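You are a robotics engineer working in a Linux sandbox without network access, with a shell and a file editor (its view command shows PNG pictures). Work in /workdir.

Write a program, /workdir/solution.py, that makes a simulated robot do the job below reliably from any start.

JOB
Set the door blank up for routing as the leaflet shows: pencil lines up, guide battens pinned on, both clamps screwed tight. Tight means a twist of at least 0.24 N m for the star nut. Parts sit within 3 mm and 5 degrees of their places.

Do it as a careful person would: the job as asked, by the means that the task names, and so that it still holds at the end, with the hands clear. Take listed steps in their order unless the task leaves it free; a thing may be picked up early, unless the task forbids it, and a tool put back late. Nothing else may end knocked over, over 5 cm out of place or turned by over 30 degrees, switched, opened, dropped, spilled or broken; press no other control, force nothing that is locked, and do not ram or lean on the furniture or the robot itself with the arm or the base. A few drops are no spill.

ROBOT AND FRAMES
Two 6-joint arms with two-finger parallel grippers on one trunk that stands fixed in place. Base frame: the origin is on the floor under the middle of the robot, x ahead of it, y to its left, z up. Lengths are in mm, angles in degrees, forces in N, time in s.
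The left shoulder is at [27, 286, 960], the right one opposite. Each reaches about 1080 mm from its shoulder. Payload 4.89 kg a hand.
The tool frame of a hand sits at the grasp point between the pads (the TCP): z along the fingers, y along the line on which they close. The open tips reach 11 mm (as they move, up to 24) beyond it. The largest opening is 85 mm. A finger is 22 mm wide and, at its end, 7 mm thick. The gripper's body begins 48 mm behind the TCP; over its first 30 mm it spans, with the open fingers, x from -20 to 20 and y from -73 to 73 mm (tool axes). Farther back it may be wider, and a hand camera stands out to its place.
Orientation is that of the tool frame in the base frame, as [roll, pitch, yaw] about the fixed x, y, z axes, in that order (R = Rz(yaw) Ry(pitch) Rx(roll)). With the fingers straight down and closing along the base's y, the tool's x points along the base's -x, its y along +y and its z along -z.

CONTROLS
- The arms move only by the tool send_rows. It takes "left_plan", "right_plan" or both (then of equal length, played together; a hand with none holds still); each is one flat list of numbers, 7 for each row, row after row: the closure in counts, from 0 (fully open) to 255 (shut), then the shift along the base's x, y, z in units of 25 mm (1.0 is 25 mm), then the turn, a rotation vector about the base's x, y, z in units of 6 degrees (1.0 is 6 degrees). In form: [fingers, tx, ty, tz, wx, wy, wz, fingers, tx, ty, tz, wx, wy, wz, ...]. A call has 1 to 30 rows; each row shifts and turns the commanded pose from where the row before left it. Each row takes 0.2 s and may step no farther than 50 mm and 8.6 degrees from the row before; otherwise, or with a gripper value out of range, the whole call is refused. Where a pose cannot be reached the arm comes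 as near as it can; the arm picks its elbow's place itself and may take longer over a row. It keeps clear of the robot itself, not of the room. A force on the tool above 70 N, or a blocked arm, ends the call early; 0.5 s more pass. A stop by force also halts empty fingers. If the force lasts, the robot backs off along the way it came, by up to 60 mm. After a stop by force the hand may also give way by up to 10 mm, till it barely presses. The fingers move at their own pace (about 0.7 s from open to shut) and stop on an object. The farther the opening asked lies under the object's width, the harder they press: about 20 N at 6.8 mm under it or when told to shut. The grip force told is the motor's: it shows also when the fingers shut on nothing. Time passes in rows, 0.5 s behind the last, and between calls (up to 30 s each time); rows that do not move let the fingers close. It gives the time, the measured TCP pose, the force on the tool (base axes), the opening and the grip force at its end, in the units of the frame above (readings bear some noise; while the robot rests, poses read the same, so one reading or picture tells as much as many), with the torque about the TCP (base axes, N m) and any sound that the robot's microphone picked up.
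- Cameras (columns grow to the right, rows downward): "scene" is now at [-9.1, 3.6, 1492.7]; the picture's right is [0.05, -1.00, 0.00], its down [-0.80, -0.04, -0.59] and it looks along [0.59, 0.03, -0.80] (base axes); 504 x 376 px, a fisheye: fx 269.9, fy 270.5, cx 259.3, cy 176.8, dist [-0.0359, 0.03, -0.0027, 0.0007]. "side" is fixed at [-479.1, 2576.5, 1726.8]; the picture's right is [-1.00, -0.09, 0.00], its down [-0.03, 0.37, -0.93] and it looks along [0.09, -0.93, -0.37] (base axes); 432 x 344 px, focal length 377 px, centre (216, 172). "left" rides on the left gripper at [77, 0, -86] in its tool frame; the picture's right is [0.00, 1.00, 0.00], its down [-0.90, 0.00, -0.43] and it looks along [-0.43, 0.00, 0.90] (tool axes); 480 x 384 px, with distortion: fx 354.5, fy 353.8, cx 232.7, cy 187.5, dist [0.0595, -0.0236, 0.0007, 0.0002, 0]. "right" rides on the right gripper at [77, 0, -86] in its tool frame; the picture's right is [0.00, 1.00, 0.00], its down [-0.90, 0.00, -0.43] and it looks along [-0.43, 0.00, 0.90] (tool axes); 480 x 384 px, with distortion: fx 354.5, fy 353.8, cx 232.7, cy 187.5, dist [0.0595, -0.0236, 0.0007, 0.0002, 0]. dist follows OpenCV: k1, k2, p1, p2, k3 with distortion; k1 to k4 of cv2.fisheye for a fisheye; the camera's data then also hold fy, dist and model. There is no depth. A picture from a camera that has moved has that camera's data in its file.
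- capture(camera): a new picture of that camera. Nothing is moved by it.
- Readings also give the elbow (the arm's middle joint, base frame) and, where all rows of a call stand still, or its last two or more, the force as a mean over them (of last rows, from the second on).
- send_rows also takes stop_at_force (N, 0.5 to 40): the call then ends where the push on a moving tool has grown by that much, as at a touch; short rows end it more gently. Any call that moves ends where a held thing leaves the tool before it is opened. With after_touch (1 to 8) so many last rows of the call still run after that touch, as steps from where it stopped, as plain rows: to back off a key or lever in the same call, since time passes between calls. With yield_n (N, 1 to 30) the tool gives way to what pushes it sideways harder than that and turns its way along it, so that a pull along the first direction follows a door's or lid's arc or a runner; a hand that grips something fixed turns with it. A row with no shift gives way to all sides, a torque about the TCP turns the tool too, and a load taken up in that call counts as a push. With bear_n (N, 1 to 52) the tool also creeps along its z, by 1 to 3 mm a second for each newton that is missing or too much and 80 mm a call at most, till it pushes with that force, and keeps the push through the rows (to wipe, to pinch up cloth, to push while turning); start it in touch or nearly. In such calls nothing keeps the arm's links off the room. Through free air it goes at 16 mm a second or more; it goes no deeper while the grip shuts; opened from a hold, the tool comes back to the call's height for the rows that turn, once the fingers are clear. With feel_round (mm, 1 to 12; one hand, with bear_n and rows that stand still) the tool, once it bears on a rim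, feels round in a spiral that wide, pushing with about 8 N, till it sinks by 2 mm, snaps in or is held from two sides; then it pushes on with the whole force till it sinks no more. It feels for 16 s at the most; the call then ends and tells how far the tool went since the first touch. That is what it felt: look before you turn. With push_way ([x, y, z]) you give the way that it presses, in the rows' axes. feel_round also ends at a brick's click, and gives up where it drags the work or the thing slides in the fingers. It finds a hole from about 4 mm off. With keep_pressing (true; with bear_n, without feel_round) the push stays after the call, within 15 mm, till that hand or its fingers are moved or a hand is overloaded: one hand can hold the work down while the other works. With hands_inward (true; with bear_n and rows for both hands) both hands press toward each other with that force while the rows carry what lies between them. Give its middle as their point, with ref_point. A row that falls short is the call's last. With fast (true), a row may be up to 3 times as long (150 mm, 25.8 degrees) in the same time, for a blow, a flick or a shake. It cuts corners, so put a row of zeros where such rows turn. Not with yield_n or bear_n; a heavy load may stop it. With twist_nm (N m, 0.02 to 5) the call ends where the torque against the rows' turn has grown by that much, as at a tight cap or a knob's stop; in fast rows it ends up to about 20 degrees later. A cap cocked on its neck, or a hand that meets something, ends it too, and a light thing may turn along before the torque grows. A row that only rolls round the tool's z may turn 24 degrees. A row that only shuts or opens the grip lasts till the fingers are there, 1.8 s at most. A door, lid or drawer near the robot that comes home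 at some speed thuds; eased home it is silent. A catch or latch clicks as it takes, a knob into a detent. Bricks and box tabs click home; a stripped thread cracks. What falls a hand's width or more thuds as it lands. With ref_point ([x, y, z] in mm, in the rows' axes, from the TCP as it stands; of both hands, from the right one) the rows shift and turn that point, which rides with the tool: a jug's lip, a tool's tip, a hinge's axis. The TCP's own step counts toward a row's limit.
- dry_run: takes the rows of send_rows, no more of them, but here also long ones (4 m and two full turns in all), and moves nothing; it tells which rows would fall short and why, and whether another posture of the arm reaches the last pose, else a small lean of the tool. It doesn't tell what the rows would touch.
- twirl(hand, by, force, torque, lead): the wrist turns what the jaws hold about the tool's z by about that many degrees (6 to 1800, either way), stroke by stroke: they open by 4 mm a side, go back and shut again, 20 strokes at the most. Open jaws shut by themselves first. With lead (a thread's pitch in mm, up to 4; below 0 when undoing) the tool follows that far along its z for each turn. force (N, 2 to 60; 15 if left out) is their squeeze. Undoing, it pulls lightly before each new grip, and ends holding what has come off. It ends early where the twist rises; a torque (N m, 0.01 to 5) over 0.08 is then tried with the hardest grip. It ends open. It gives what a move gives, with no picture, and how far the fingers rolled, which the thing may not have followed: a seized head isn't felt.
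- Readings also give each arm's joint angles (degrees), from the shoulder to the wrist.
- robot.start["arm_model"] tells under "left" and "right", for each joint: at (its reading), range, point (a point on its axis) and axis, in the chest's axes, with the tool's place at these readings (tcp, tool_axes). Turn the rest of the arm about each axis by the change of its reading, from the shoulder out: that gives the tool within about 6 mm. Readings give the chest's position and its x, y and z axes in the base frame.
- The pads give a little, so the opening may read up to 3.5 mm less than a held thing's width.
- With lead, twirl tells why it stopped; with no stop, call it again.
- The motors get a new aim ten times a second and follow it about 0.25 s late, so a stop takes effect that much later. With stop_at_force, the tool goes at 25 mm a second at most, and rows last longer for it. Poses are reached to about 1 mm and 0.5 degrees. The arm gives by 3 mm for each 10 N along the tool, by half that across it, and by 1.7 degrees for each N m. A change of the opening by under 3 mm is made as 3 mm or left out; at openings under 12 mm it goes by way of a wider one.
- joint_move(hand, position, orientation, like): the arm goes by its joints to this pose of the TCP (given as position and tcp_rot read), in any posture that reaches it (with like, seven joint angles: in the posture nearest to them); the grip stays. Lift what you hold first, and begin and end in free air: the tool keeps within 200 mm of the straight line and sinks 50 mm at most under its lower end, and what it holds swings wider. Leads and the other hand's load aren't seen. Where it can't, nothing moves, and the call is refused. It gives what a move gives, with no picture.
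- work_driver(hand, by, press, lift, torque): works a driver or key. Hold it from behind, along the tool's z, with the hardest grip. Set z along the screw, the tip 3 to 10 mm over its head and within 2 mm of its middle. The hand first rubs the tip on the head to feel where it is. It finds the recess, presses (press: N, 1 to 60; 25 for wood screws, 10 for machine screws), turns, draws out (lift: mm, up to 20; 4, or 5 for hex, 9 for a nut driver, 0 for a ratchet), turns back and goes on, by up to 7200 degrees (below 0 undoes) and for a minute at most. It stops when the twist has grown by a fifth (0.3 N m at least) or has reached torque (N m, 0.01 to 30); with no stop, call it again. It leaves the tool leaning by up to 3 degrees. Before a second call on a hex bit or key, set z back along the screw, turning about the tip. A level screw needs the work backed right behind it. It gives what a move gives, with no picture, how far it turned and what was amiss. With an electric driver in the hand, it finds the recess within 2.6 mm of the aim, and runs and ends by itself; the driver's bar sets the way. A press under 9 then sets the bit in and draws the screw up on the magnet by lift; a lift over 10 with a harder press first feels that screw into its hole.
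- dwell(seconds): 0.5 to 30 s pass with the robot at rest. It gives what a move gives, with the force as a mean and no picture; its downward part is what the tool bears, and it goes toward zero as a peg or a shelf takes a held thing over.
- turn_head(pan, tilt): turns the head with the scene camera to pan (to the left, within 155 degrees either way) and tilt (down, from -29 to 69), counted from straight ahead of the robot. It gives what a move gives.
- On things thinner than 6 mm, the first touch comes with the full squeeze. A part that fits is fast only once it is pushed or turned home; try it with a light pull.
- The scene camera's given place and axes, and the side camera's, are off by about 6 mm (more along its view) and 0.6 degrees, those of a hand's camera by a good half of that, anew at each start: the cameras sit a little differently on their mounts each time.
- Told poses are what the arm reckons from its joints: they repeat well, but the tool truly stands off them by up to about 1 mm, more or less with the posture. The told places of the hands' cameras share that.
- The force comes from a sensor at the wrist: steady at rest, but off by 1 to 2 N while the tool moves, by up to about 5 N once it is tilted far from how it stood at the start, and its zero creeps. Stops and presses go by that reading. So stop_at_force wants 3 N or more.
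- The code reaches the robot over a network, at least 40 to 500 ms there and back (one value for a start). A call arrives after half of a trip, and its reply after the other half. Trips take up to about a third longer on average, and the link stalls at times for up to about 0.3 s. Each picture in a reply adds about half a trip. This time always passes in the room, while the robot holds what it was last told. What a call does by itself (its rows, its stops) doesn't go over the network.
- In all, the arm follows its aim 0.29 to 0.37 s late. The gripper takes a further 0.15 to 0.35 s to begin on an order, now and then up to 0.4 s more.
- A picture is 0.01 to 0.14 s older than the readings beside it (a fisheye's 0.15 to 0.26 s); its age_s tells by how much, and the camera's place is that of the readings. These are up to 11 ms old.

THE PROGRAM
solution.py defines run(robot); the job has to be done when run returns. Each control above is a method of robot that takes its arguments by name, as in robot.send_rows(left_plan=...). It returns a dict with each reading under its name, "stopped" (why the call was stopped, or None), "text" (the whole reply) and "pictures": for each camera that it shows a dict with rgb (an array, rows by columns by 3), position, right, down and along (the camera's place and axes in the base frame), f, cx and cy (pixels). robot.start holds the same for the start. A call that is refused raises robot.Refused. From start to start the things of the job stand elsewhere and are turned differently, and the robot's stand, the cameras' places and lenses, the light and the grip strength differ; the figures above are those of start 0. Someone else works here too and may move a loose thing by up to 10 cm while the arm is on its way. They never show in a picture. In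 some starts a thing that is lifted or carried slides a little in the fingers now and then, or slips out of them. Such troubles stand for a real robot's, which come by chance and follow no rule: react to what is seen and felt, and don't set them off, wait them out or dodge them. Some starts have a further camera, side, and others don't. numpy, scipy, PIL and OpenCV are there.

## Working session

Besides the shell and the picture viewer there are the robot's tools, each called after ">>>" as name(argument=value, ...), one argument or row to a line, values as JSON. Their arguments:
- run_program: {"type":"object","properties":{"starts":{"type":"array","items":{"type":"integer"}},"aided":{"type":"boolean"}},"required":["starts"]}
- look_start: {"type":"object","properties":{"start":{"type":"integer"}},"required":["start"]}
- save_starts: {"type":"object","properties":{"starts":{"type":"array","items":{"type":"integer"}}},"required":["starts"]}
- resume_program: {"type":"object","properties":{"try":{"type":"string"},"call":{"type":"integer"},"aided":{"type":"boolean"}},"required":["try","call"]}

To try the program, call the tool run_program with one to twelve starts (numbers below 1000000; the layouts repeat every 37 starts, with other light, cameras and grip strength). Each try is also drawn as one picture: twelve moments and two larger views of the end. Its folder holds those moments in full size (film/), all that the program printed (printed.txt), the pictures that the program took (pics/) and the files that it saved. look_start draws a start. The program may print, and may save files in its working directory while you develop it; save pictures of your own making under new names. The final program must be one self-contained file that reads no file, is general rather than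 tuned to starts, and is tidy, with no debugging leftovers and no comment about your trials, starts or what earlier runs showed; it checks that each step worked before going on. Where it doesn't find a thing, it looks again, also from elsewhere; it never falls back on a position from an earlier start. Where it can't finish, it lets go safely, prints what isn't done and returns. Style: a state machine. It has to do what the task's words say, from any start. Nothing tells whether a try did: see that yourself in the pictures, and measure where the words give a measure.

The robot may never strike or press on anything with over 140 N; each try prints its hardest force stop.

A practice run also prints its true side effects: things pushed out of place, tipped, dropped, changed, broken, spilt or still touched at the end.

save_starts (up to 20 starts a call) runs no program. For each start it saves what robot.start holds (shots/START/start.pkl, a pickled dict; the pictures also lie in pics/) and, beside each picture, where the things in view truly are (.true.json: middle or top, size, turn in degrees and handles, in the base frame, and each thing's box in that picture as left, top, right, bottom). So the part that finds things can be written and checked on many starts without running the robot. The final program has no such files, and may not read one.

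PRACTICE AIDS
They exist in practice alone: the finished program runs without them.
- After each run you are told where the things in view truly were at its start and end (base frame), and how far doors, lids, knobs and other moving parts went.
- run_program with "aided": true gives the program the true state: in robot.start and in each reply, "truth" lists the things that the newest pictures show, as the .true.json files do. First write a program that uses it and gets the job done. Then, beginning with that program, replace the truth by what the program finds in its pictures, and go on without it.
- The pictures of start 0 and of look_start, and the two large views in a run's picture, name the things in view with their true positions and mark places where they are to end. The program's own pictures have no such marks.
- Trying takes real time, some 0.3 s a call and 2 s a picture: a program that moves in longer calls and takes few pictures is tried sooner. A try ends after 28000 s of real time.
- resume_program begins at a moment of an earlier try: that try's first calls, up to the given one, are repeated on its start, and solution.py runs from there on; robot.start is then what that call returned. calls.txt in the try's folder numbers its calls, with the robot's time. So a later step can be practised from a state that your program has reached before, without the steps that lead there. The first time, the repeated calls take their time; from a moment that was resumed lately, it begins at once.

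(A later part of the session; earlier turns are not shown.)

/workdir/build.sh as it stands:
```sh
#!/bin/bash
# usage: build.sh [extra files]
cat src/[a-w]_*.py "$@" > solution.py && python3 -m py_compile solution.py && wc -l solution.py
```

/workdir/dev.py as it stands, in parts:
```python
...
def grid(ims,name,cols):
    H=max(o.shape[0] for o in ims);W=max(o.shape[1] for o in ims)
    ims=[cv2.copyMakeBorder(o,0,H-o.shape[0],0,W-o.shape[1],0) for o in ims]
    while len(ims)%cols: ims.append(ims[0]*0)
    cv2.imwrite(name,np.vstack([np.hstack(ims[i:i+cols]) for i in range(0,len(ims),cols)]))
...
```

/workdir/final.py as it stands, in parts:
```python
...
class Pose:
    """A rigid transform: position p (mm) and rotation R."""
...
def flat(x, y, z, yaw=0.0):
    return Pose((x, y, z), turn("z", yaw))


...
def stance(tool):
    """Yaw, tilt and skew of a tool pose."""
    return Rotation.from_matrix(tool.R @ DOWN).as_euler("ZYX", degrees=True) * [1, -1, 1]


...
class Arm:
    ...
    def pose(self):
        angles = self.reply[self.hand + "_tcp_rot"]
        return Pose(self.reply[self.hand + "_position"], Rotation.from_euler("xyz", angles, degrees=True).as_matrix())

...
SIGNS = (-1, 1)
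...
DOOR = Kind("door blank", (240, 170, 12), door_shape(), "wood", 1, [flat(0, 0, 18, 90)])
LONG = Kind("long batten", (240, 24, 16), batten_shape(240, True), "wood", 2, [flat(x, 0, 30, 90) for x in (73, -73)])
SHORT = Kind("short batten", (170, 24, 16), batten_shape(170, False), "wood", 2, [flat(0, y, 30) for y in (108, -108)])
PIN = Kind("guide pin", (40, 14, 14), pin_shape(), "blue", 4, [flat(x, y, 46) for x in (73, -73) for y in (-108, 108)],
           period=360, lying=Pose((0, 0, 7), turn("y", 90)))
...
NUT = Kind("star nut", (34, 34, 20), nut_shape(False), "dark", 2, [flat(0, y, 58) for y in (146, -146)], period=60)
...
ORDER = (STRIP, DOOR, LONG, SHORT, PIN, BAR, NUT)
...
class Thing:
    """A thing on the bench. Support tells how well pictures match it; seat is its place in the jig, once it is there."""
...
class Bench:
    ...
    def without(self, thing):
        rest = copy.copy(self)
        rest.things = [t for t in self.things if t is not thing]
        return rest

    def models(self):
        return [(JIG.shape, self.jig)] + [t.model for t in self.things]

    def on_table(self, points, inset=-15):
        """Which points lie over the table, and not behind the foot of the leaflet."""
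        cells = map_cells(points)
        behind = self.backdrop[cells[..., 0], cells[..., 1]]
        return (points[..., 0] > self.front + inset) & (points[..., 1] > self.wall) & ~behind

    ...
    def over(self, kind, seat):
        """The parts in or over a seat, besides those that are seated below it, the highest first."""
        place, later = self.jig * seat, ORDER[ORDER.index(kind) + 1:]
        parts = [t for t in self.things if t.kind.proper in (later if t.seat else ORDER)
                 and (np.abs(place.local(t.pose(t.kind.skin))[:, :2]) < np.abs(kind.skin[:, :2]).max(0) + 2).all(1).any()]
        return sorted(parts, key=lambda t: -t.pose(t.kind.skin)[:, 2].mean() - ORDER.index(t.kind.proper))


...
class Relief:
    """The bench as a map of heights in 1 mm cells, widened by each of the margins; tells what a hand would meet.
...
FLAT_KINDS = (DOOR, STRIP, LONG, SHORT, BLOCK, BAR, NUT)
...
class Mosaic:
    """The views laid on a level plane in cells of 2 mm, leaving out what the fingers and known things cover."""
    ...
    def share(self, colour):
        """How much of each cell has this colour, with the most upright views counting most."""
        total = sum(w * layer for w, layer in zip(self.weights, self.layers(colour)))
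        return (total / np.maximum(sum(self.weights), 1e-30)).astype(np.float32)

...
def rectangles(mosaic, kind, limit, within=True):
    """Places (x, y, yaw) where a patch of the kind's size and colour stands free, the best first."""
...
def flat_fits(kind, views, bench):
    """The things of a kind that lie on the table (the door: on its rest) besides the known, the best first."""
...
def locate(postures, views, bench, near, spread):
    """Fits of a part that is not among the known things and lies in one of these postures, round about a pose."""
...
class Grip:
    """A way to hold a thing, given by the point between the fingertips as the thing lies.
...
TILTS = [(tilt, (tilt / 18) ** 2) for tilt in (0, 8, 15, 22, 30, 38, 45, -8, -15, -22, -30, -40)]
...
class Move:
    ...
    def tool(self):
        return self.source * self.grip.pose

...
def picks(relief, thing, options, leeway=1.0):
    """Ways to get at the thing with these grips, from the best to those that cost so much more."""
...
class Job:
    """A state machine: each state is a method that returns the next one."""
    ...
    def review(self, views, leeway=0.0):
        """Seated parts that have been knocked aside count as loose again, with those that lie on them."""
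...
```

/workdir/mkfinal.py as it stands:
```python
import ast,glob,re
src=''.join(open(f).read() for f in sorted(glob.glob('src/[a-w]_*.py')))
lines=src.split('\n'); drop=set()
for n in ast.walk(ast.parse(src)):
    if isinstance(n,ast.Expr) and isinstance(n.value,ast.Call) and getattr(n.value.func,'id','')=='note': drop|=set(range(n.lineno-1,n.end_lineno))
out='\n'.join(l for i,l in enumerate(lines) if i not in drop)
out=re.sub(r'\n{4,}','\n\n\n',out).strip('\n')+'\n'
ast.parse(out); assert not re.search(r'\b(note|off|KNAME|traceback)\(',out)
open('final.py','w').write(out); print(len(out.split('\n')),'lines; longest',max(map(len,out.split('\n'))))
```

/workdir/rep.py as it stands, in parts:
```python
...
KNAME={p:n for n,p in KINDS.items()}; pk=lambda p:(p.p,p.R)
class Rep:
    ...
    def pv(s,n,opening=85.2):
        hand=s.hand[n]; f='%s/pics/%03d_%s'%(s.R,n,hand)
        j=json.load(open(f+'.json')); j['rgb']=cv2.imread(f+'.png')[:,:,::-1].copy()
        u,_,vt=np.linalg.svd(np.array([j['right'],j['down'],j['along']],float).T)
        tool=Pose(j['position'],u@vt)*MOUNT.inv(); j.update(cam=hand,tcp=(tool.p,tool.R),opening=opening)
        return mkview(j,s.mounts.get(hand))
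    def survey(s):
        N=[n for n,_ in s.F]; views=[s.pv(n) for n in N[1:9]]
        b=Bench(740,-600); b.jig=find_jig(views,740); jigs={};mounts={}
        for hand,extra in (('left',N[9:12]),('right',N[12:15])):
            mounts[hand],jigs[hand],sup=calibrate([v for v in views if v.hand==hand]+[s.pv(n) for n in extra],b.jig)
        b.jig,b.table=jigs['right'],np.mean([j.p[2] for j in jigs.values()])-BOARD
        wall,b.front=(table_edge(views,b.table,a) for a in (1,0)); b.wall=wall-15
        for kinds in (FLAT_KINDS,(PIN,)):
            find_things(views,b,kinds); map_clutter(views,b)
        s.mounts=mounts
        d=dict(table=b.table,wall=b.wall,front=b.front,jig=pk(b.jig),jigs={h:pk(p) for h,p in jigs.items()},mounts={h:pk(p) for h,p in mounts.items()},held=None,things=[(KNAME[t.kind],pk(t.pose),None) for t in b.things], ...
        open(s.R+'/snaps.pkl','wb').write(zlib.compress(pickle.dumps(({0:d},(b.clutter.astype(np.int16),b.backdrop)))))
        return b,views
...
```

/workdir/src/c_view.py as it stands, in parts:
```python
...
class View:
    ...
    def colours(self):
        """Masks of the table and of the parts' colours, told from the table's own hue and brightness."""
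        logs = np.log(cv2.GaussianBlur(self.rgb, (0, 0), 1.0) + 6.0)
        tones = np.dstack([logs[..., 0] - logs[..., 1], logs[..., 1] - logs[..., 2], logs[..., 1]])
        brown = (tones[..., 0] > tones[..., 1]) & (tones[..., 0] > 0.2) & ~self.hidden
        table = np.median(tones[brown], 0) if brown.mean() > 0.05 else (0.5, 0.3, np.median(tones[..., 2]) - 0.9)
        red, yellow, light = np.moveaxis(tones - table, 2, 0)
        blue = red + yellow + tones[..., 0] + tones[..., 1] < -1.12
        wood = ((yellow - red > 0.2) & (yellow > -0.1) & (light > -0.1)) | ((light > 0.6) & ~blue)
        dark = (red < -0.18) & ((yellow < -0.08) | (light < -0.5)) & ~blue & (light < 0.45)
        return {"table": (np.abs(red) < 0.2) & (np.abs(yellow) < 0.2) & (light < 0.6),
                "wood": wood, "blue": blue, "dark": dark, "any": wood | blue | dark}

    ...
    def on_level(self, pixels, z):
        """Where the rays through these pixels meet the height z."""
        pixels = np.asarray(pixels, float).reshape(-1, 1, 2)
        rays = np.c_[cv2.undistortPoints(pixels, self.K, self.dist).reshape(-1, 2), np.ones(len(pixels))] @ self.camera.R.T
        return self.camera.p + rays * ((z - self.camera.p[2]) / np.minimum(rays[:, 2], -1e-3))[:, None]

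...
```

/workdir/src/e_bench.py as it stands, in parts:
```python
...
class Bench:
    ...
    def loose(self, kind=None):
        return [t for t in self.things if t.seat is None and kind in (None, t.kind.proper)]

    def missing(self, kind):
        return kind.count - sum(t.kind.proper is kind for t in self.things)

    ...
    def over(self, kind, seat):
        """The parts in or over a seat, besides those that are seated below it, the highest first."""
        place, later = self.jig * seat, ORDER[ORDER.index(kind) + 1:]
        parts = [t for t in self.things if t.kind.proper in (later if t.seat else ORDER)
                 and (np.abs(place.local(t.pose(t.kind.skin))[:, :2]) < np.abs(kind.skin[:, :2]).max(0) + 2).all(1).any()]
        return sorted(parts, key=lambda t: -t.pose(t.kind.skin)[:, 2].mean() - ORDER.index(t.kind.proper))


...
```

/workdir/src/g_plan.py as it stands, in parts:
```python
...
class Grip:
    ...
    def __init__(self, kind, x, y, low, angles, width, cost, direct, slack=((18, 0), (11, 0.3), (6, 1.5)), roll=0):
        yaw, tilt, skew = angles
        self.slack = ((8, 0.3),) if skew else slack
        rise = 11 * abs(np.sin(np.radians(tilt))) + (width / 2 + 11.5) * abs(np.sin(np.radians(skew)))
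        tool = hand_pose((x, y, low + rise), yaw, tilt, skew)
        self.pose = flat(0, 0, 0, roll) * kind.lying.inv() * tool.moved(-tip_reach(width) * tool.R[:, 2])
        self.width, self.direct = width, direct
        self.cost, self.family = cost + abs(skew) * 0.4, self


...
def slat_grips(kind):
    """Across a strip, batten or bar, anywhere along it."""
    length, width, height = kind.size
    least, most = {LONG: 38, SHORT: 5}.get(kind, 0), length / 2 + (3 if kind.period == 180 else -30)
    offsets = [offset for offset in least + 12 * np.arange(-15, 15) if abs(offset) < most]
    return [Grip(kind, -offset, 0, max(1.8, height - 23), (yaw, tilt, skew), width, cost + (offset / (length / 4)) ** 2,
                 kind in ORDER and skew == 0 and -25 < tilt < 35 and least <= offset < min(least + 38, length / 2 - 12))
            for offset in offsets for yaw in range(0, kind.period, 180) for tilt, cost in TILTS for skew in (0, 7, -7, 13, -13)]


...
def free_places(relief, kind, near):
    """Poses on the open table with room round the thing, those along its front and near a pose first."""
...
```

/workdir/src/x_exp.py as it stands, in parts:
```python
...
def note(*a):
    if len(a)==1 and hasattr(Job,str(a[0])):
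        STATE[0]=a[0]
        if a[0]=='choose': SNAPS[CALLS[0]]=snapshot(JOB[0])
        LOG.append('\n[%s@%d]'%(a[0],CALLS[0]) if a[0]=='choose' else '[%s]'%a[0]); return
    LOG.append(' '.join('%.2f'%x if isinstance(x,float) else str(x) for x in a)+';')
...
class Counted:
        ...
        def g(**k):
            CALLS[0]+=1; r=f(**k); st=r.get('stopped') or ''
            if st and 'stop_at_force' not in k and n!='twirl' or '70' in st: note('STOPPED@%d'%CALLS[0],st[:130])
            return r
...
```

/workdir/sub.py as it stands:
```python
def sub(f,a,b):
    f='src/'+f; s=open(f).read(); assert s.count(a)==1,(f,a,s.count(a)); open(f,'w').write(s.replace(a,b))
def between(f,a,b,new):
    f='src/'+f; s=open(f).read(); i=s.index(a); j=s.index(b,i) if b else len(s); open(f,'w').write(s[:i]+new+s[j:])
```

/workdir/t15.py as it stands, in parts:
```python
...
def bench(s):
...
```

View /workdir/v/a.png

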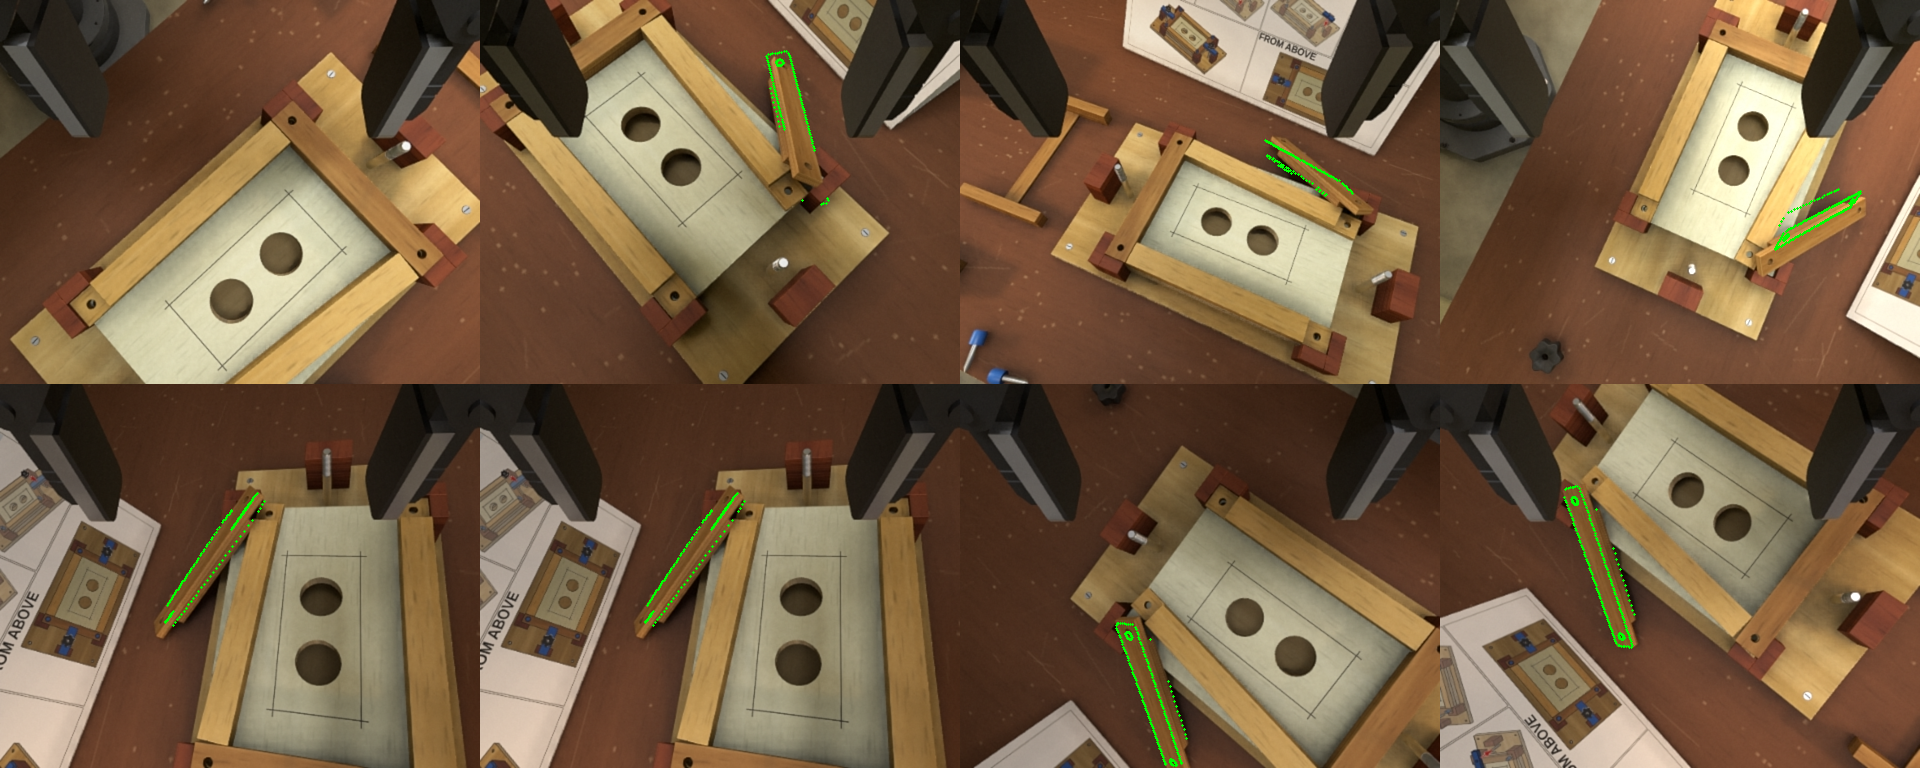

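```bash
cd /workdir && cat > e1.py <<'E'
from sub import sub,between
sub('c_view.py','''        wood = ((yellow - red > 0.2) & (yellow > -0.1) & (light > -0.1)) | ((light > 0.6) & ~blue)
''','''        lit, shaded = (yellow > -0.1) & (light > -0.1), (yellow > 0.2) & (light > -0.7)
        wood = ((yellow - red > 0.2) & (lit | shaded)) | ((light > 0.6) & ~blue)
''')
E
python3 e1.py; cat > t80.py <<'E'
exec(open('rep.py').read())
import random
old=open('src_bak_042/c_view.py').read(); ns=dict(globals()); exec(old,ns)
res=[]
runs=sorted(glob.glob('runs/042_*')+glob.glob('runs/038_*')+glob.glob('runs/035_*')+glob.glob('runs/033_*'))
for R in runs:
    r=Rep(R); N=[n for n,_ in r.F]
    for n in N[1:9]+N[15::9]:
        v=r.pv(n); a=v.colours['wood']; b=ns['View'].colours.func(v)['wood']
        P=v.on_level(np.indices((v.width,v.height)).T,740).reshape(v.height,v.width,3)
        new=a&~b&~v.hidden&(P[...,0]>610)&(P[...,1]>-625)&(P[...,0]<1050)
        res.append((int(new.sum()),R,n,N.index(n)<9))
ims=[]
for surv in (True,False):
    L=sorted([x for x in res if x[3]==surv],reverse=True); print(np.percentile([x[0] for x in L],(50,90,99,100)))
    for c,R,n,_ in L[:16:2]:
        v=Rep(R).pv(n); new=v.colours['wood']&~ns['View'].colours.func(v)['wood']&~v.hidden
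        im=v.rgb.astype(np.uint8)[:,:,::-1].copy(); cs,_=cv2.findContours(new.astype(np.uint8),cv2.RETR_LIST,2); cv2.drawContours(im,cs,-1,(0,255,0),1)
        im=im[::-1,::-1].copy(); cv2.putText(im,R[-3:]+' %d'%n,(5,20),0,0.7,(0,0,255),2); ims.append(im)
grid([cv2.resize(i,None,fx=.8,fy=.8,interpolation=cv2.INTER_AREA) for i in ims],'v/a.png',4)
E
cat > t81.py <<'E'
exec(open('t79.py').read().split("if sys.argv[1]=='a'")[0])
fallen=[t for t in locate(SHORT.postures,[r.pv(n) for n in (258,260)],b,flat(912,-40,800,90),70)][0]; b.things.append(fallen)
j=Job.__new__(Job); j.bench=b; j.jigs={h:Pose(*p) for h,p in r.d['jigs'].items()}; j.arm=type('A',(),dict(hand='right')); j.tight=False; j.move=type('M',(),dict(thing=fallen))
j.review([r.pv(n) for n in (242,244)],1.0)
print([(t,round(t.pose(t.kind.skin)[:,2].mean(),1)) for t in b.over(LONG,LONG.seats[0])])
for skews in ((0,),(17,),(19,),(21,)):
  for t,bb in ((Thing(SHORT,flat(992,63,740.5,64)),b.without(fallen)),(fallen,b.without(fallen))):
    rel=Relief(bb)
    G=[Grip(SHORT,-o,0,1.8,(0,tilt,sg*skew),24,c+(o/42)**2,False) for o in 5+12*np.arange(-7,7) for tilt,c in TILTS for skew in skews for sg in SIGNS]
    M=picks(rel,t,sorted(G,key=lambda g:g.cost),3.0); print(skews,t,len(M),[(m.hand,round(m.cost,1),stance(m.tool).round(),m.tool.p.round()) for m in M[:2]])
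E
(python3 t80.py & python3 t81.py; wait)
```

```text
SIGHT long batten 0 [-10.3  -0.5  -0.4][-0.28 -0.78 -5.57] [0.39 0.91]
KNOCKED 22.04980495706888
SIGHT long batten 0 [-0.2 -0.5 -0.6][-0.41 -1.46  0.06] [0.98]
[(short batten at (840.3, 67.9, 786.3; yaw -0.01, lean 0.00), np.float64(794.3)), (long batten at (902.9, -40.5, 785.7; yaw 84.43, lean 0.83), np.float64(793.7)), (short batten at (947.0, -88.2, 772.3; yaw -132.11, lean 35.78), np.float64(778.8))]
(0,) short batten at (992.0, 63.0, 740.5; yaw 64.00, lean 0.00) 0 []
(0,) short batten at (947.0, -88.2, 772.3; yaw -132.11, lean 35.78) 10 [('right', np.float64(6.3), array([29., 16., 24.]), array([ 949., -103.,  804.])), ('right', np.float64(6.3), array([29., 16., 24.]), array([ 949., -103.,  804.]))]
(17,) short batten at (992.0, 63.0, 740.5; yaw 64.00, lean 0.00) 1 [('left', np.float64(12.0), array([ 64.,  22., -17.]), array([1001.,   97.,  775.]))]
(17,) short batten at (947.0, -88.2, 772.3; yaw -132.11, lean 35.78) 20 [('right', np.float64(11.7), array([32.,  9.,  7.]), array([ 944., -104.,  816.])), ('right', np.float64(12.3), array([35.,  2.,  6.]), array([ 917., -135.,  836.]))]
(19,) short batten at (992.0, 63.0, 740.5; yaw 64.00, lean 0.00) 19 [('left', np.float64(9.0), array([ 64.,  -0., -19.]), array([998.,  94., 773.])), ('left', np.float64(9.4), array([-116.,   -0.,   19.]), array([998.,  93., 773.]))]
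(19,) short batten at (947.0, -88.2, 772.3; yaw -132.11, lean 35.78) 24 [('right', np.float64(12.5), array([32.,  9.,  5.]), array([ 944., -104.,  817.])), ('right', np.float64(12.7), array([32.,  9.,  5.]), array([951., -96., 812.]))]
(21,) short batten at (992.0, 63.0, 740.5; yaw 64.00, lean 0.00) 41 [('left', np.float64(9.7), array([ 64.,  -0., -21.]), array([998.,  95., 773.])), ('left', np.float64(9.7), array([ 64.,  -8., -21.]), array([999.,  98., 775.]))]
(21,) short batten at (947.0, -88.2, 772.3; yaw -132.11, lean 35.78) 24 [('right', np.float64(13.2), array([35.,  2.,  2.]), array([ 924., -125.,  832.])), ('right', np.float64(13.3), array([32.,  9.,  3.]), array([ 944., -103.,  817.]))]
[ 741.   2080.1  3037.55 4184.  ]
[ 1163.    8626.5  18495.66 24307.  ]
```

View /workdir/v/a.png

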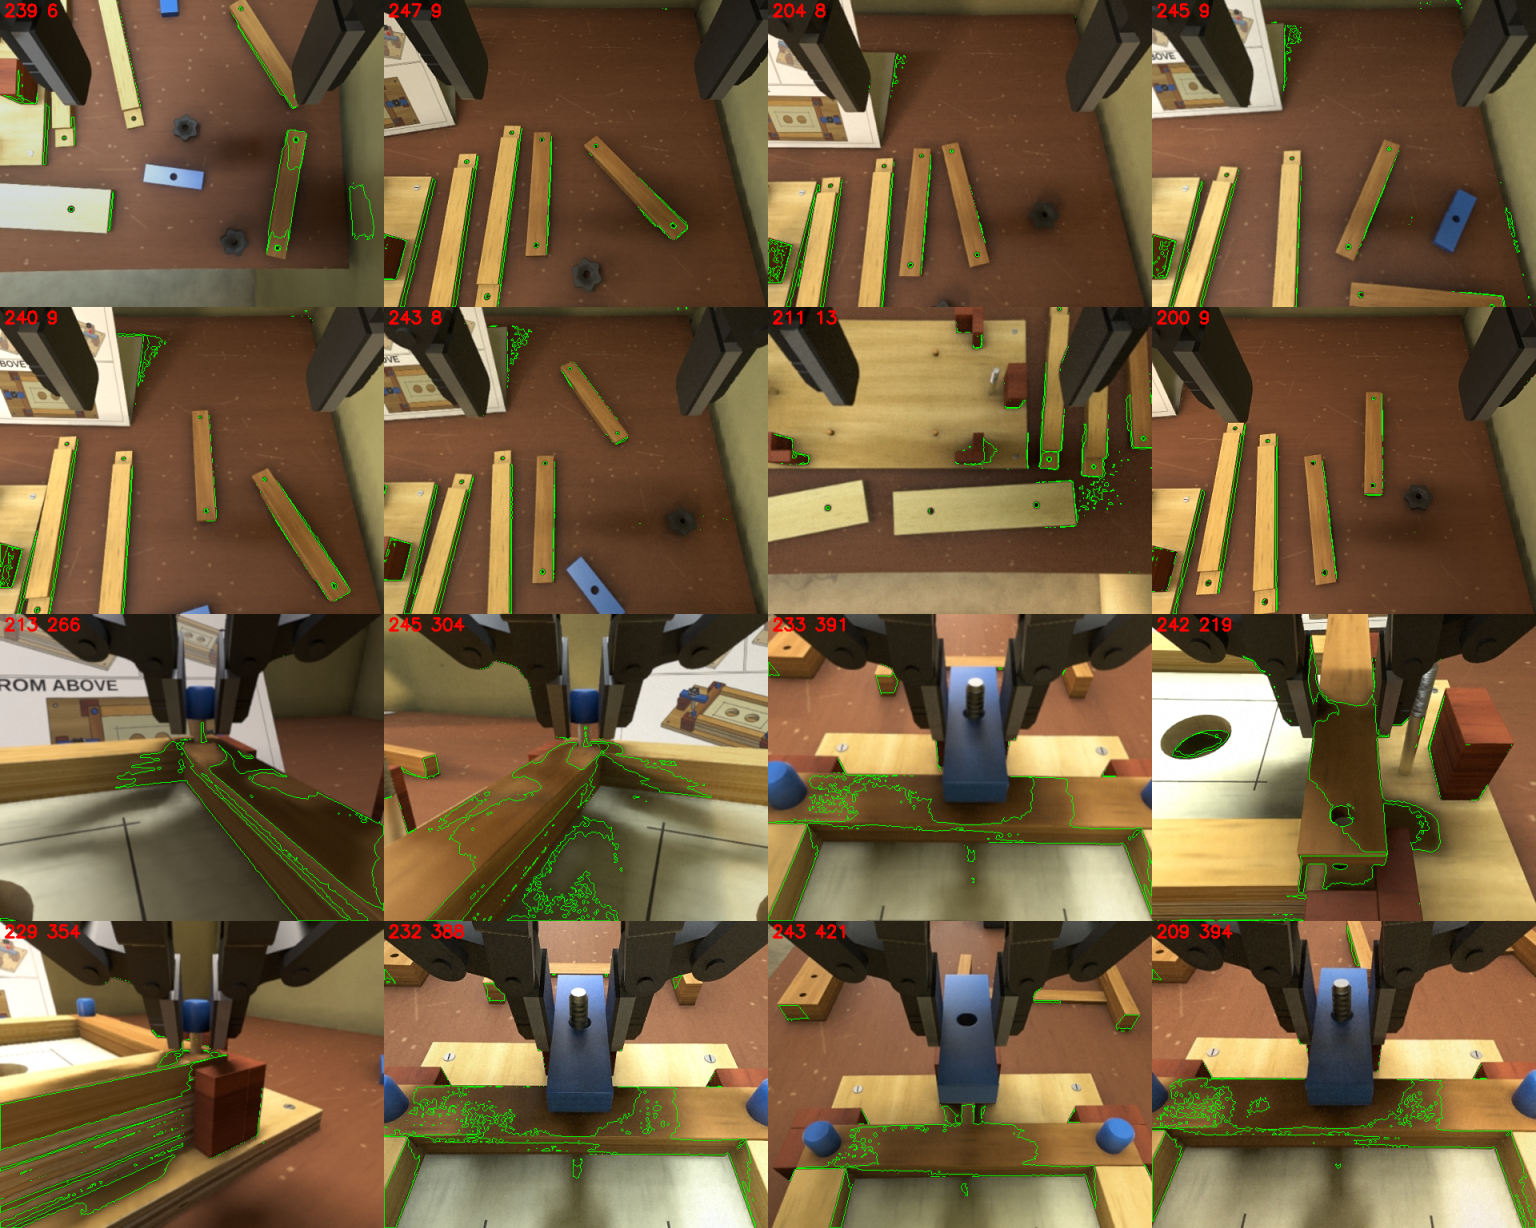

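```bash
cd /workdir && cat > e1.py <<'E'
from sub import sub,between
sub('e_bench.py','''        """The parts in or over a seat, besides those that are seated below it, the highest first."""
''','''        """The parts in or over a seat, besides those that are seated below it, the highest first.

        A short batten's laps lie on the long ones, so it counts as higher than it stands."""
''')
sub('e_bench.py','''key=lambda t: -t.pose(t.kind.skin)[:, 2].mean() - ORDER.index(t.kind.proper))''','''key=lambda t: -t.pose(t.kind.skin)[:, 2].mean() - ORDER.index(t.kind.proper) - 7 * (t.kind is SHORT))''')
sub('g_plan.py','''    offsets = [offset for offset in least + 12 * np.arange(-15, 15) if abs(offset) < most]
''','''    offsets = [offset for offset in least + 12 * np.arange(-15, 15) if abs(offset) < most]
    skews = (0, 7, -7, 13, -13) + (19, -19) * (kind.proper in (LONG, SHORT))
''')
sub('g_plan.py','''for tilt, cost in TILTS for skew in (0, 7, -7, 13, -13)]''','''for tilt, cost in TILTS for skew in skews]''')
sub('g_plan.py','''        self.cost, self.family = cost + abs(skew) * 0.4, self
''','''        self.cost, self.family = cost + abs(skew) * 0.4 + max(0, abs(skew) - 13), self
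''')
E
python3 e1.py; sed -i 's/def survey(s):/def survey(s,save=True):/; s/^        open(s.R+.\/snaps.pkl.,.wb.)/        if save: open(s.R+"\/snaps.pkl","wb")/' rep.py; grep -n "if save" rep.py | cut -c1-80
cat > t82.py <<'E'
exec(open('rep.py').read())
import sys,time
for R in sorted(glob.glob('runs/042_*')+glob.glob('runs/038_*')+glob.glob('runs/035_*')+glob.glob('runs/033_*'),reverse=True)[int(sys.argv[1])::2]:
    t0=time.time(); r=Rep(R)
    try: b,V=r.survey(False)
    except Exception as e: print(R,'EXC',repr(e),flush=True); continue
    print(R[5:],'miss',[k.name for k in FLAT_KINDS+(PIN,) if b.missing(k)],'odd',[KNAME[t.kind] for t in b.things if t.kind is not t.kind.proper],'weak',[(t.kind.name,round(t.support,2)) for t in b.things if t.support<(0.75 if t.kind not in(PIN,NUT) else 0.5)],'clutter',int(((b.clutter>0)&~b.backdrop)[:, 200:1400].sum()/100),'%.0fs'%(time.time()-t0),flush=True)
E
cat > src/z_skew.py <<'E'

# dev: tries the steep batten grip
_grips=grips
def grips(kind): return [g for g in _grips(kind) if kind is not SHORT or abs(abs(stance(g.pose)[2])-19)<1]
N=[0]
def choose(self):
    N[0]+=1
    if N[0]>3: return self.park
    things=self.bench.loose(SHORT); t=things[N[0]%len(things)]; rel=Relief(self.bench.without(t))
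    m=picks(rel,t,grips(SHORT))[0]; m.target=next(p for p in free_places(rel,SHORT,t.pose)); self.move=m
    note(m.hand,t,stance(m.tool)); return self.approach
Job.choose=choose
Job.plan=lambda self,things: True
E
./build.sh src/x_exp.py src/z_skew.py; export OMP_NUM_THREADS=1 OPENBLAS_NUM_THREADS=1; (python3 t82.py 0 > v/r0.txt 2>&1 &); (python3 t82.py 1 > v/r1.txt 2>&1 &)
```

```text
26:        if save: open(s.R+"/snaps.pkl","wb").write(zlib.compress(pickle.dumps
2300 solution.py
```

>>> run_program(
  starts=[239,238],
  aided=true,
)

```text
start 239: the program ran to its end; ended at 82 s after 33 calls; force stops 0; side effects: none; picture: runs/043_start239/film.png
truly, at the start (base frame, mm): door blank middle [895.0, 303.0, 768.0], turned 18.0 degrees; guide pin middle [706.0, 324.0, 747.0], turned 23.0 degrees; guide pin middle [718.0, 503.0, 747.0], turned -28.0 degrees; guide pin middle [693.0, 420.0, 747.0], turned -123.0 degrees; guide pin middle [859.0, 193.0, 747.0], turned -102.0 degrees; backing strip middle [677.0, 107.0, 749.0], turned -90.0 degrees; long guide batten middle [881.0, -254.0, 748.0], turned 3.0 degrees; short guide batten middle [697.0, -562.0, 748.0], turned 78.0 degrees; clamp bar middle [719.0, -410.0, 746.0], turned -98.0 degrees; backing strip middle [683.0, -207.0, 749.0], turned -94.0 degrees; long guide batten middle [906.0, -331.0, 748.0], turned 12.0 degrees; short guide batten middle [891.0, -543.0, 748.0], turned 121.0 degrees; clamp bar middle [992.0, -402.0, 746.0], turned 4.0 degrees; star nut middle [785.0, -427.0, 750.0], turned -4.0 degrees; star nut middle [633.0, -490.0, 750.0], turned 142.0 degrees; guide pin block middle [670.0, 315.0, 751.0], turned -90.0 degrees
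truly, at the end (base frame, mm): door blank middle [895.0, 303.0, 768.0], turned 18.0 degrees; backing strip middle [677.0, 107.0, 749.0], turned -90.0 degrees; long guide batten middle [881.0, -254.0, 748.0], turned 3.0 degrees; short guide batten middle [697.0, -562.0, 748.0], turned 78.0 degrees; backing strip middle [683.0, -207.0, 749.0], turned -94.0 degrees; short guide batten middle [891.0, -543.0, 748.0], turned 121.0 degrees; leaflet middle [1138.0, -60.0, 873.0], turned -95.0 degrees
Traceback (most recent call last):
  File "solution.py", line 2280, in run
    try: _run(Counted(robot))
         ~~~~^^^^^^^^^^^^^^^^
  File "solution.py", line 2211, in run
    job.run(job.find_wall)
    ~~~~~~~^^^^^^^^^^^^^^^
  File "solution.py", line 2268, in _dev_run
    if RESUME[0] is None: return _jrun(self,state)
                                 ~~~~~^^^^^^^^^^^^
  File "solution.py", line 1695, in run
    state = state()
  File "solution.py", line 2297, in choose
    m=picks(rel,t,grips(SHORT))[0]; m.target=next(p for p in free_places(rel,SHORT,t.pose)); self.move=m
                                             ~~~~^^^^^^^^^^^^^^^^^^^^^^^^^^^^^^^^^^^^^^^^^^
StopIteration

seated 0 calls 33 real 147 [] caught 0

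start 238: the program ran to its end; ended at 153 s after 60 calls; force stops 0; side effects: none; picture: runs/043_start238/film.png
truly, at the start (base frame, mm): door blank middle [851.0, 249.0, 768.0], turned 2.0 degrees; guide pin middle [617.0, 171.0, 747.0], turned 105.0 degrees; guide pin middle [704.0, 465.0, 747.0], turned 54.0 degrees; guide pin middle [805.0, 430.0, 747.0], turned -6.0 degrees; guide pin middle [610.0, 120.0, 747.0], turned -168.0 degrees; backing strip middle [681.0, 107.0, 749.0], turned -88.0 degrees; long guide batten middle [896.0, -266.0, 748.0], turned -2.0 degrees; short guide batten middle [978.0, -93.0, 748.0], turned -171.0 degrees; clamp bar middle [673.0, -528.0, 746.0], turned 168.0 degrees; backing strip middle [682.0, -170.0, 749.0], turned -87.0 degrees; long guide batten middle [929.0, -323.0, 748.0], turned -2.0 degrees; short guide batten middle [1012.0, -413.0, 748.0], turned 110.0 degrees; clamp bar middle [961.0, -519.0, 746.0], turned 12.0 degrees; star nut middle [729.0, -348.0, 750.0], turned 11.0 degrees; star nut middle [753.0, -525.0, 750.0], turned -172.0 degrees; guide pin block middle [670.0, 315.0, 751.0], turned -90.0 degrees
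truly, at the end (base frame, mm): door blank middle [851.0, 249.0, 768.0], turned 2.0 degrees; backing strip middle [681.0, 107.0, 749.0], turned -88.0 degrees; long guide batten middle [896.0, -266.0, 748.0], turned -2.0 degrees; short guide batten middle [667.0, -399.0, 748.0], turned 1.0 degrees; clamp bar middle [673.0, -528.0, 746.0], turned 168.0 degrees; backing strip middle [682.0, -170.0, 749.0], turned -87.0 degrees; long guide batten middle [929.0, -323.0, 748.0], turned -2.0 degrees; short guide batten middle [1017.0, -423.0, 748.0], turned 110.0 degrees; clamp bar middle [961.0, -519.0, 746.0], turned 12.0 degrees; star nut middle [729.0, -348.0, 750.0], turned 11.0 degrees; star nut middle [753.0, -525.0, 750.0], turned -172.0 degrees
Not done: 2 x backing strip
Not done: 1 x door blank
Not done: 2 x long batten
Not done: 2 x short batten
Not done: 4 x guide pin
Not done: 2 x clamp bar
Not done: 2 x star nut
Not done: the pencil lines were not seen on the door's upper face
seated 0 calls 60 real 220 ['the grip on the short batten missed ;'] caught 0
```

```bash
cd /workdir && python3 mkfinal.py && cp final.py solution.py; for r in runs/043_*; do cat $r/log.txt | cut -c1-700; echo; done; cat v/r0.txt v/r1.txt
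```

```text
2184 lines; longest 130
[find_wall] #0; [survey] #1; #2; #3; #4; #5; #6; #7; #8; #9; #10; #11; left [0.41 -0.55 -0.73] (839.9, -40.0, 755.1; yaw -0.04, lean 0.00) 0.93; #12; #13; #14; right [-1.85 -3.82 2.43] (840.0, -39.8, 755.8; yaw 0.05, lean 0.00) 0.93; 740.44 -659.00 596.00 16; 
[choose@33] right short batten at (1012.7, -412.6, 740.4; yaw 20.03, lean 0.00) [20.03 -0. -19. ]; [approach] #15; #16; short batten at (1012.4, -412.7, 740.3; yaw 19.97, lean 0.00) [-0. -0.12 -0.1 ] [19.97 -0. -19. ] 32.00; [grasp] at [-0.2 0.1 0.5][0.15 0.16 0.03]; STOPPED@41 stopped in row 2 (right hand): the held thing left the tool; the commanded pose is now the measured one; width 14.10 [0.1 0.6 2.1]; SETBACK the grip on the short batten missed ; [recover] 
[choose@43] right short batten at (977.6, -92.2, 740.9; yaw 99.56, lean 0.00) [-80.44 8. 19. ]; [approach] #17; #18; short batten at (977.8, -92.7, 740.0; yaw 99.52, lean 0.00) [0. -0.31 -0.41] [-80.48 8. 19. ] 32.00; [grasp] at [0.5 -0.2 0.1][-0.2 -0.03 0.18]; width 25.30 [0.2 0.2 1.3]; [lay_down] 
[choose@57] right short batten at (1012.4, -412.7, 740.3; yaw 19.97, lean 0.00) [19.97 8. -19. ]; [approach] #19; 
[choose@59] [park] [report]

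[find_wall] #0; [survey] #1; #2; #3; #4; #5; #6; #7; #8; #9; #10; #11; left [0.97 -1.32 -3.84] (840.4, -40.0, 754.8; yaw -0.05, lean 0.00) 0.87; #12; #13; #14; right [0.03 -2.76 2.23] (840.1, -40.4, 755.4; yaw -0.02, lean 0.00) 0.90; 740.10 -659.00 596.00 16; 
[choose@33]

042_start247 miss [] odd [] weak [] clutter 123 37s
042_start245 miss [] odd [] weak [] clutter 125 33s
042_start243 miss ['door blank'] odd [] weak [] clutter 567 43s
042_start241 miss [] odd [] weak [] clutter 121 39s
042_start239 miss [] odd [] weak [] clutter 118 53s
042_start237 miss [] odd [] weak [] clutter 121 27s
038_start235 miss [] odd [] weak [] clutter 201 41s
042_start246 miss [] odd [] weak [] clutter 123 37s
042_start244 miss [] odd [] weak [] clutter 128 36s
042_start242 miss [] odd [] weak [] clutter 36 46s
042_start240 miss [] odd [] weak [] clutter 122 37s
042_start238 miss [] odd [] weak [] clutter 122 54s
042_start236 miss [] odd [] weak [] clutter 123 27s
038_start234 miss [] odd [] weak [] clutter 122 33s
```

```bash
cd /workdir && cat > t83.py <<'E'
exec(open('rep.py').read())
r=Rep('runs/042_start243'); print([(n,h[0],r.pv(n).tool.p.round().astype(int).tolist()) for n,h in r.F[:16]])
b,V=r.survey(); print(b.things)
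old=open('src_bak_042/c_view.py').read(); ns=dict(globals()); exec(old,ns)
b.things=[]; b.clutter*=0; b.backdrop[:]=False
ims=[]
for name in ('new','old'):
    if name=='old':
        for v in V: v.__dict__['colours']=ns['View'].colours.func(v)
    m=Mosaic(V,b.table+22+8.4,b.models()); print(name,rectangles(m,DOOR,3,b.on_table(m.points)),[(t,t.support) for t in flat_fits(DOOR,V,b)])
    ims.append(cv2.resize((m.share('wood')*255).astype(np.uint8)[::-1,::-1],None,fx=1,fy=1))
grid([np.dstack([i]*3) for i in ims]+[V[k].rgb.astype(np.uint8)[::-1,::-1,::-1].copy() for k in (5,6)],'v/a.png',2)
E
OMP_NUM_THREADS=1 python3 t83.py; cat v/r0.txt v/r1.txt | grep -v "miss \[\] odd \[\] weak \[\]"; cat v/r0.txt v/r1.txt | wc -l
```

```text
[(3, 'r', [763, -370, 1085]), (6, 'r', [752, -441, 1033]), (8, 'r', [879, -440, 1033]), (11, 'r', [878, -212, 1026]), (13, 'r', [752, -151, 1033]), (17, 'l', [752, 441, 1032]), (20, 'l', [878, 441, 1032]), (22, 'l', [878, 212, 1026]), (25, 'l', [751, 151, 1032]), (28, 'l', [837, 57, 956]), (30, 'l', [835, 51, 958]), (33, 'l', [783, -41, 951]), (37, 'r', [839, -137, 956]), (40, 'r', [837, -133, 959]), (42, 'r', [826, -76, 963]), (45, 'r', [650, 119, 940])]
[backing strip at (669.1, -170.6, 740.4; yaw 90.25, lean 0.00), backing strip at (640.2, 107.8, 740.2; yaw 90.09, lean 0.00), long batten at (876.5, -333.8, 740.1; yaw 5.94, lean 0.00), long batten at (838.8, -261.8, 740.4; yaw 175.92, lean 0.00), short batten at (1084.4, -457.2, 740.6; yaw 30.26, lean 0.00), short batten at (898.8, -389.4, 740.1; yaw 1.88, lean 0.00), pin block at (668.5, 315.4, 740.1; yaw 90.09, lean 0.00), clamp bar at (686.5, -524.6, 740.6; yaw 105.69, lean 0.00), clamp bar at (805.7, -454.7, 740.7; yaw 39.93, lean 0.00), star nut at (640.0, -331.1, 740.3; yaw 38.70, lean 0.00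), star nut at (887.0, -570.1, 740.6; yaw 61.61, lean 0.00), guide pin at (723.3, 413.2, 747.4; yaw -148.47, lean 90.00), guide pin at (748.3, 352.0, 747.4; yaw -174.36, lean 90.00), guide pin at (611.2, 284.9, 747.3; yaw 73.95, lean 90.00), guide pin at (748.2, 475.6, 747.5; yaw 116.29, lean 90.00)]
new [(np.float64(1167.1829439920916), np.float64(-248.52838170055634), np.float64(6.25)), (np.float64(588.7282184318522), np.float64(106.27356237565152), np.float64(89.58333333333334)), (np.float64(1153.1806287524255), np.float64(-132.9236400405365), np.float64(2.0833333333333335))] []
old [(np.float64(1167.1829439920916), np.float64(-248.52838170055634), np.float64(6.25)), (np.float64(588.7282184318522), np.float64(106.27356237565152), np.float64(89.58333333333334)), (np.float64(1153.1806287524255), np.float64(-132.9236400405365), np.float64(2.0833333333333335))] []
042_start243 miss ['door blank'] odd [] weak [] clutter 567 43s
038_start232 miss [] odd [] weak [('backing strip', 0.72)] clutter 121 34s
18
```

View /workdir/v/a.png

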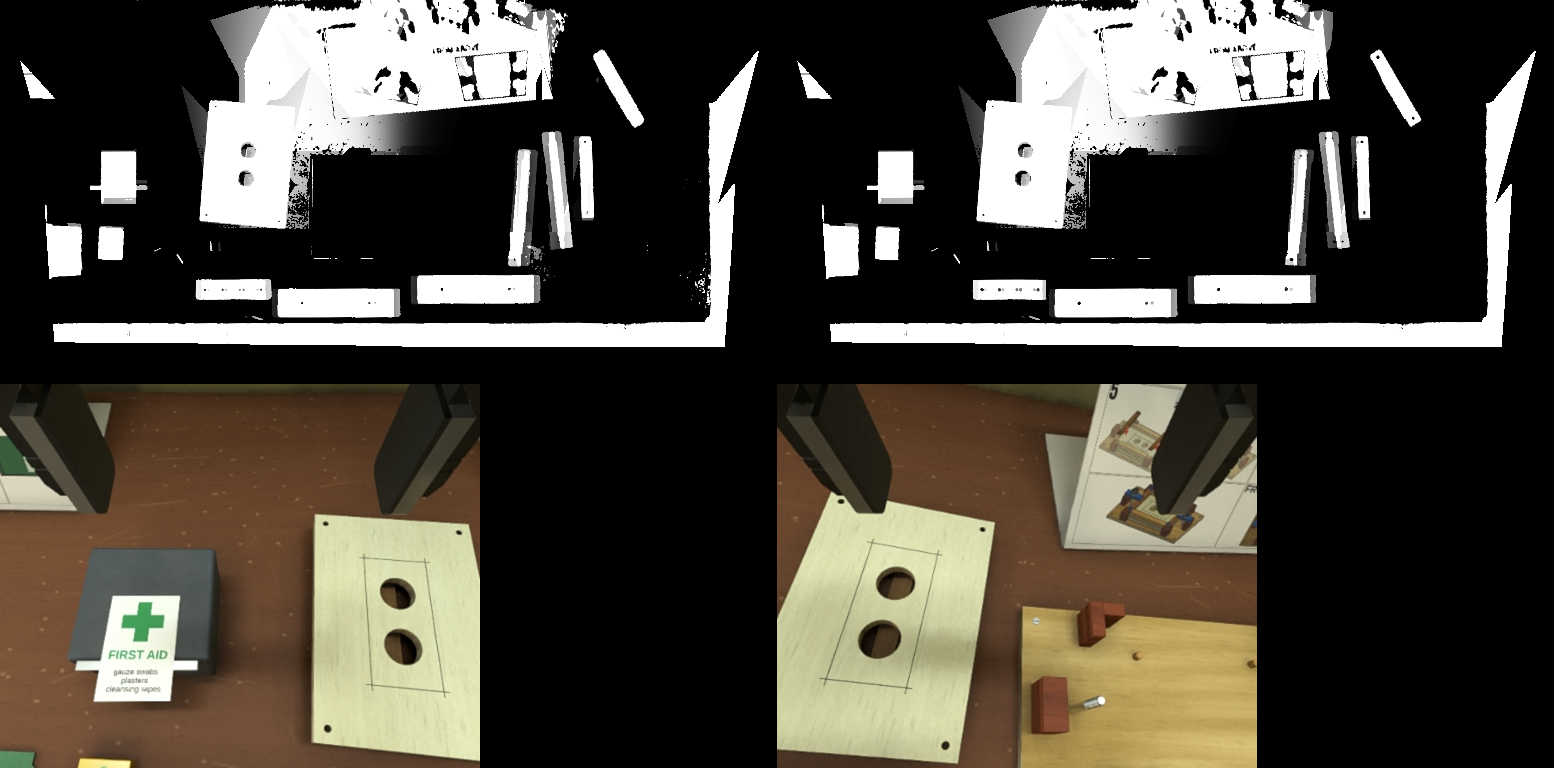

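```bash
cd /workdir && cat v/r0.txt v/r1.txt | wc -l && cat v/r0.txt v/r1.txt | grep -v "miss \[\] odd \[\] weak \[\]"; ps aux | grep t82 | head; wc -l solution.py src/*.py
```

```text
20
042_start243 miss ['door blank'] odd [] weak [] clutter 567 43s
038_start232 miss [] odd [] weak [('backing strip', 0.72)] clutter 121 34s
038_start228 miss [] odd [] weak [('backing strip', 0.68)] clutter 124 34s
agent    13539  0.0  0.0   4320  2644 ?        S    09:10   0:00 grep t82
  2183 solution.py
   184 src/a_core.py
    51 src/b_arm.py
   252 src/c_view.py
   183 src/d_parts.py
   178 src/e_bench.py
   478 src/f_find.py
   311 src/g_plan.py
   574 src/h_job.py
    76 src/x_exp.py
     1 src/y_resume.py
    21 src/z_drop.py
    13 src/z_skew.py
    12 src/z_stud.py
     2 src/z_survey.py
    15 src/z_try.py
  4534 total
```

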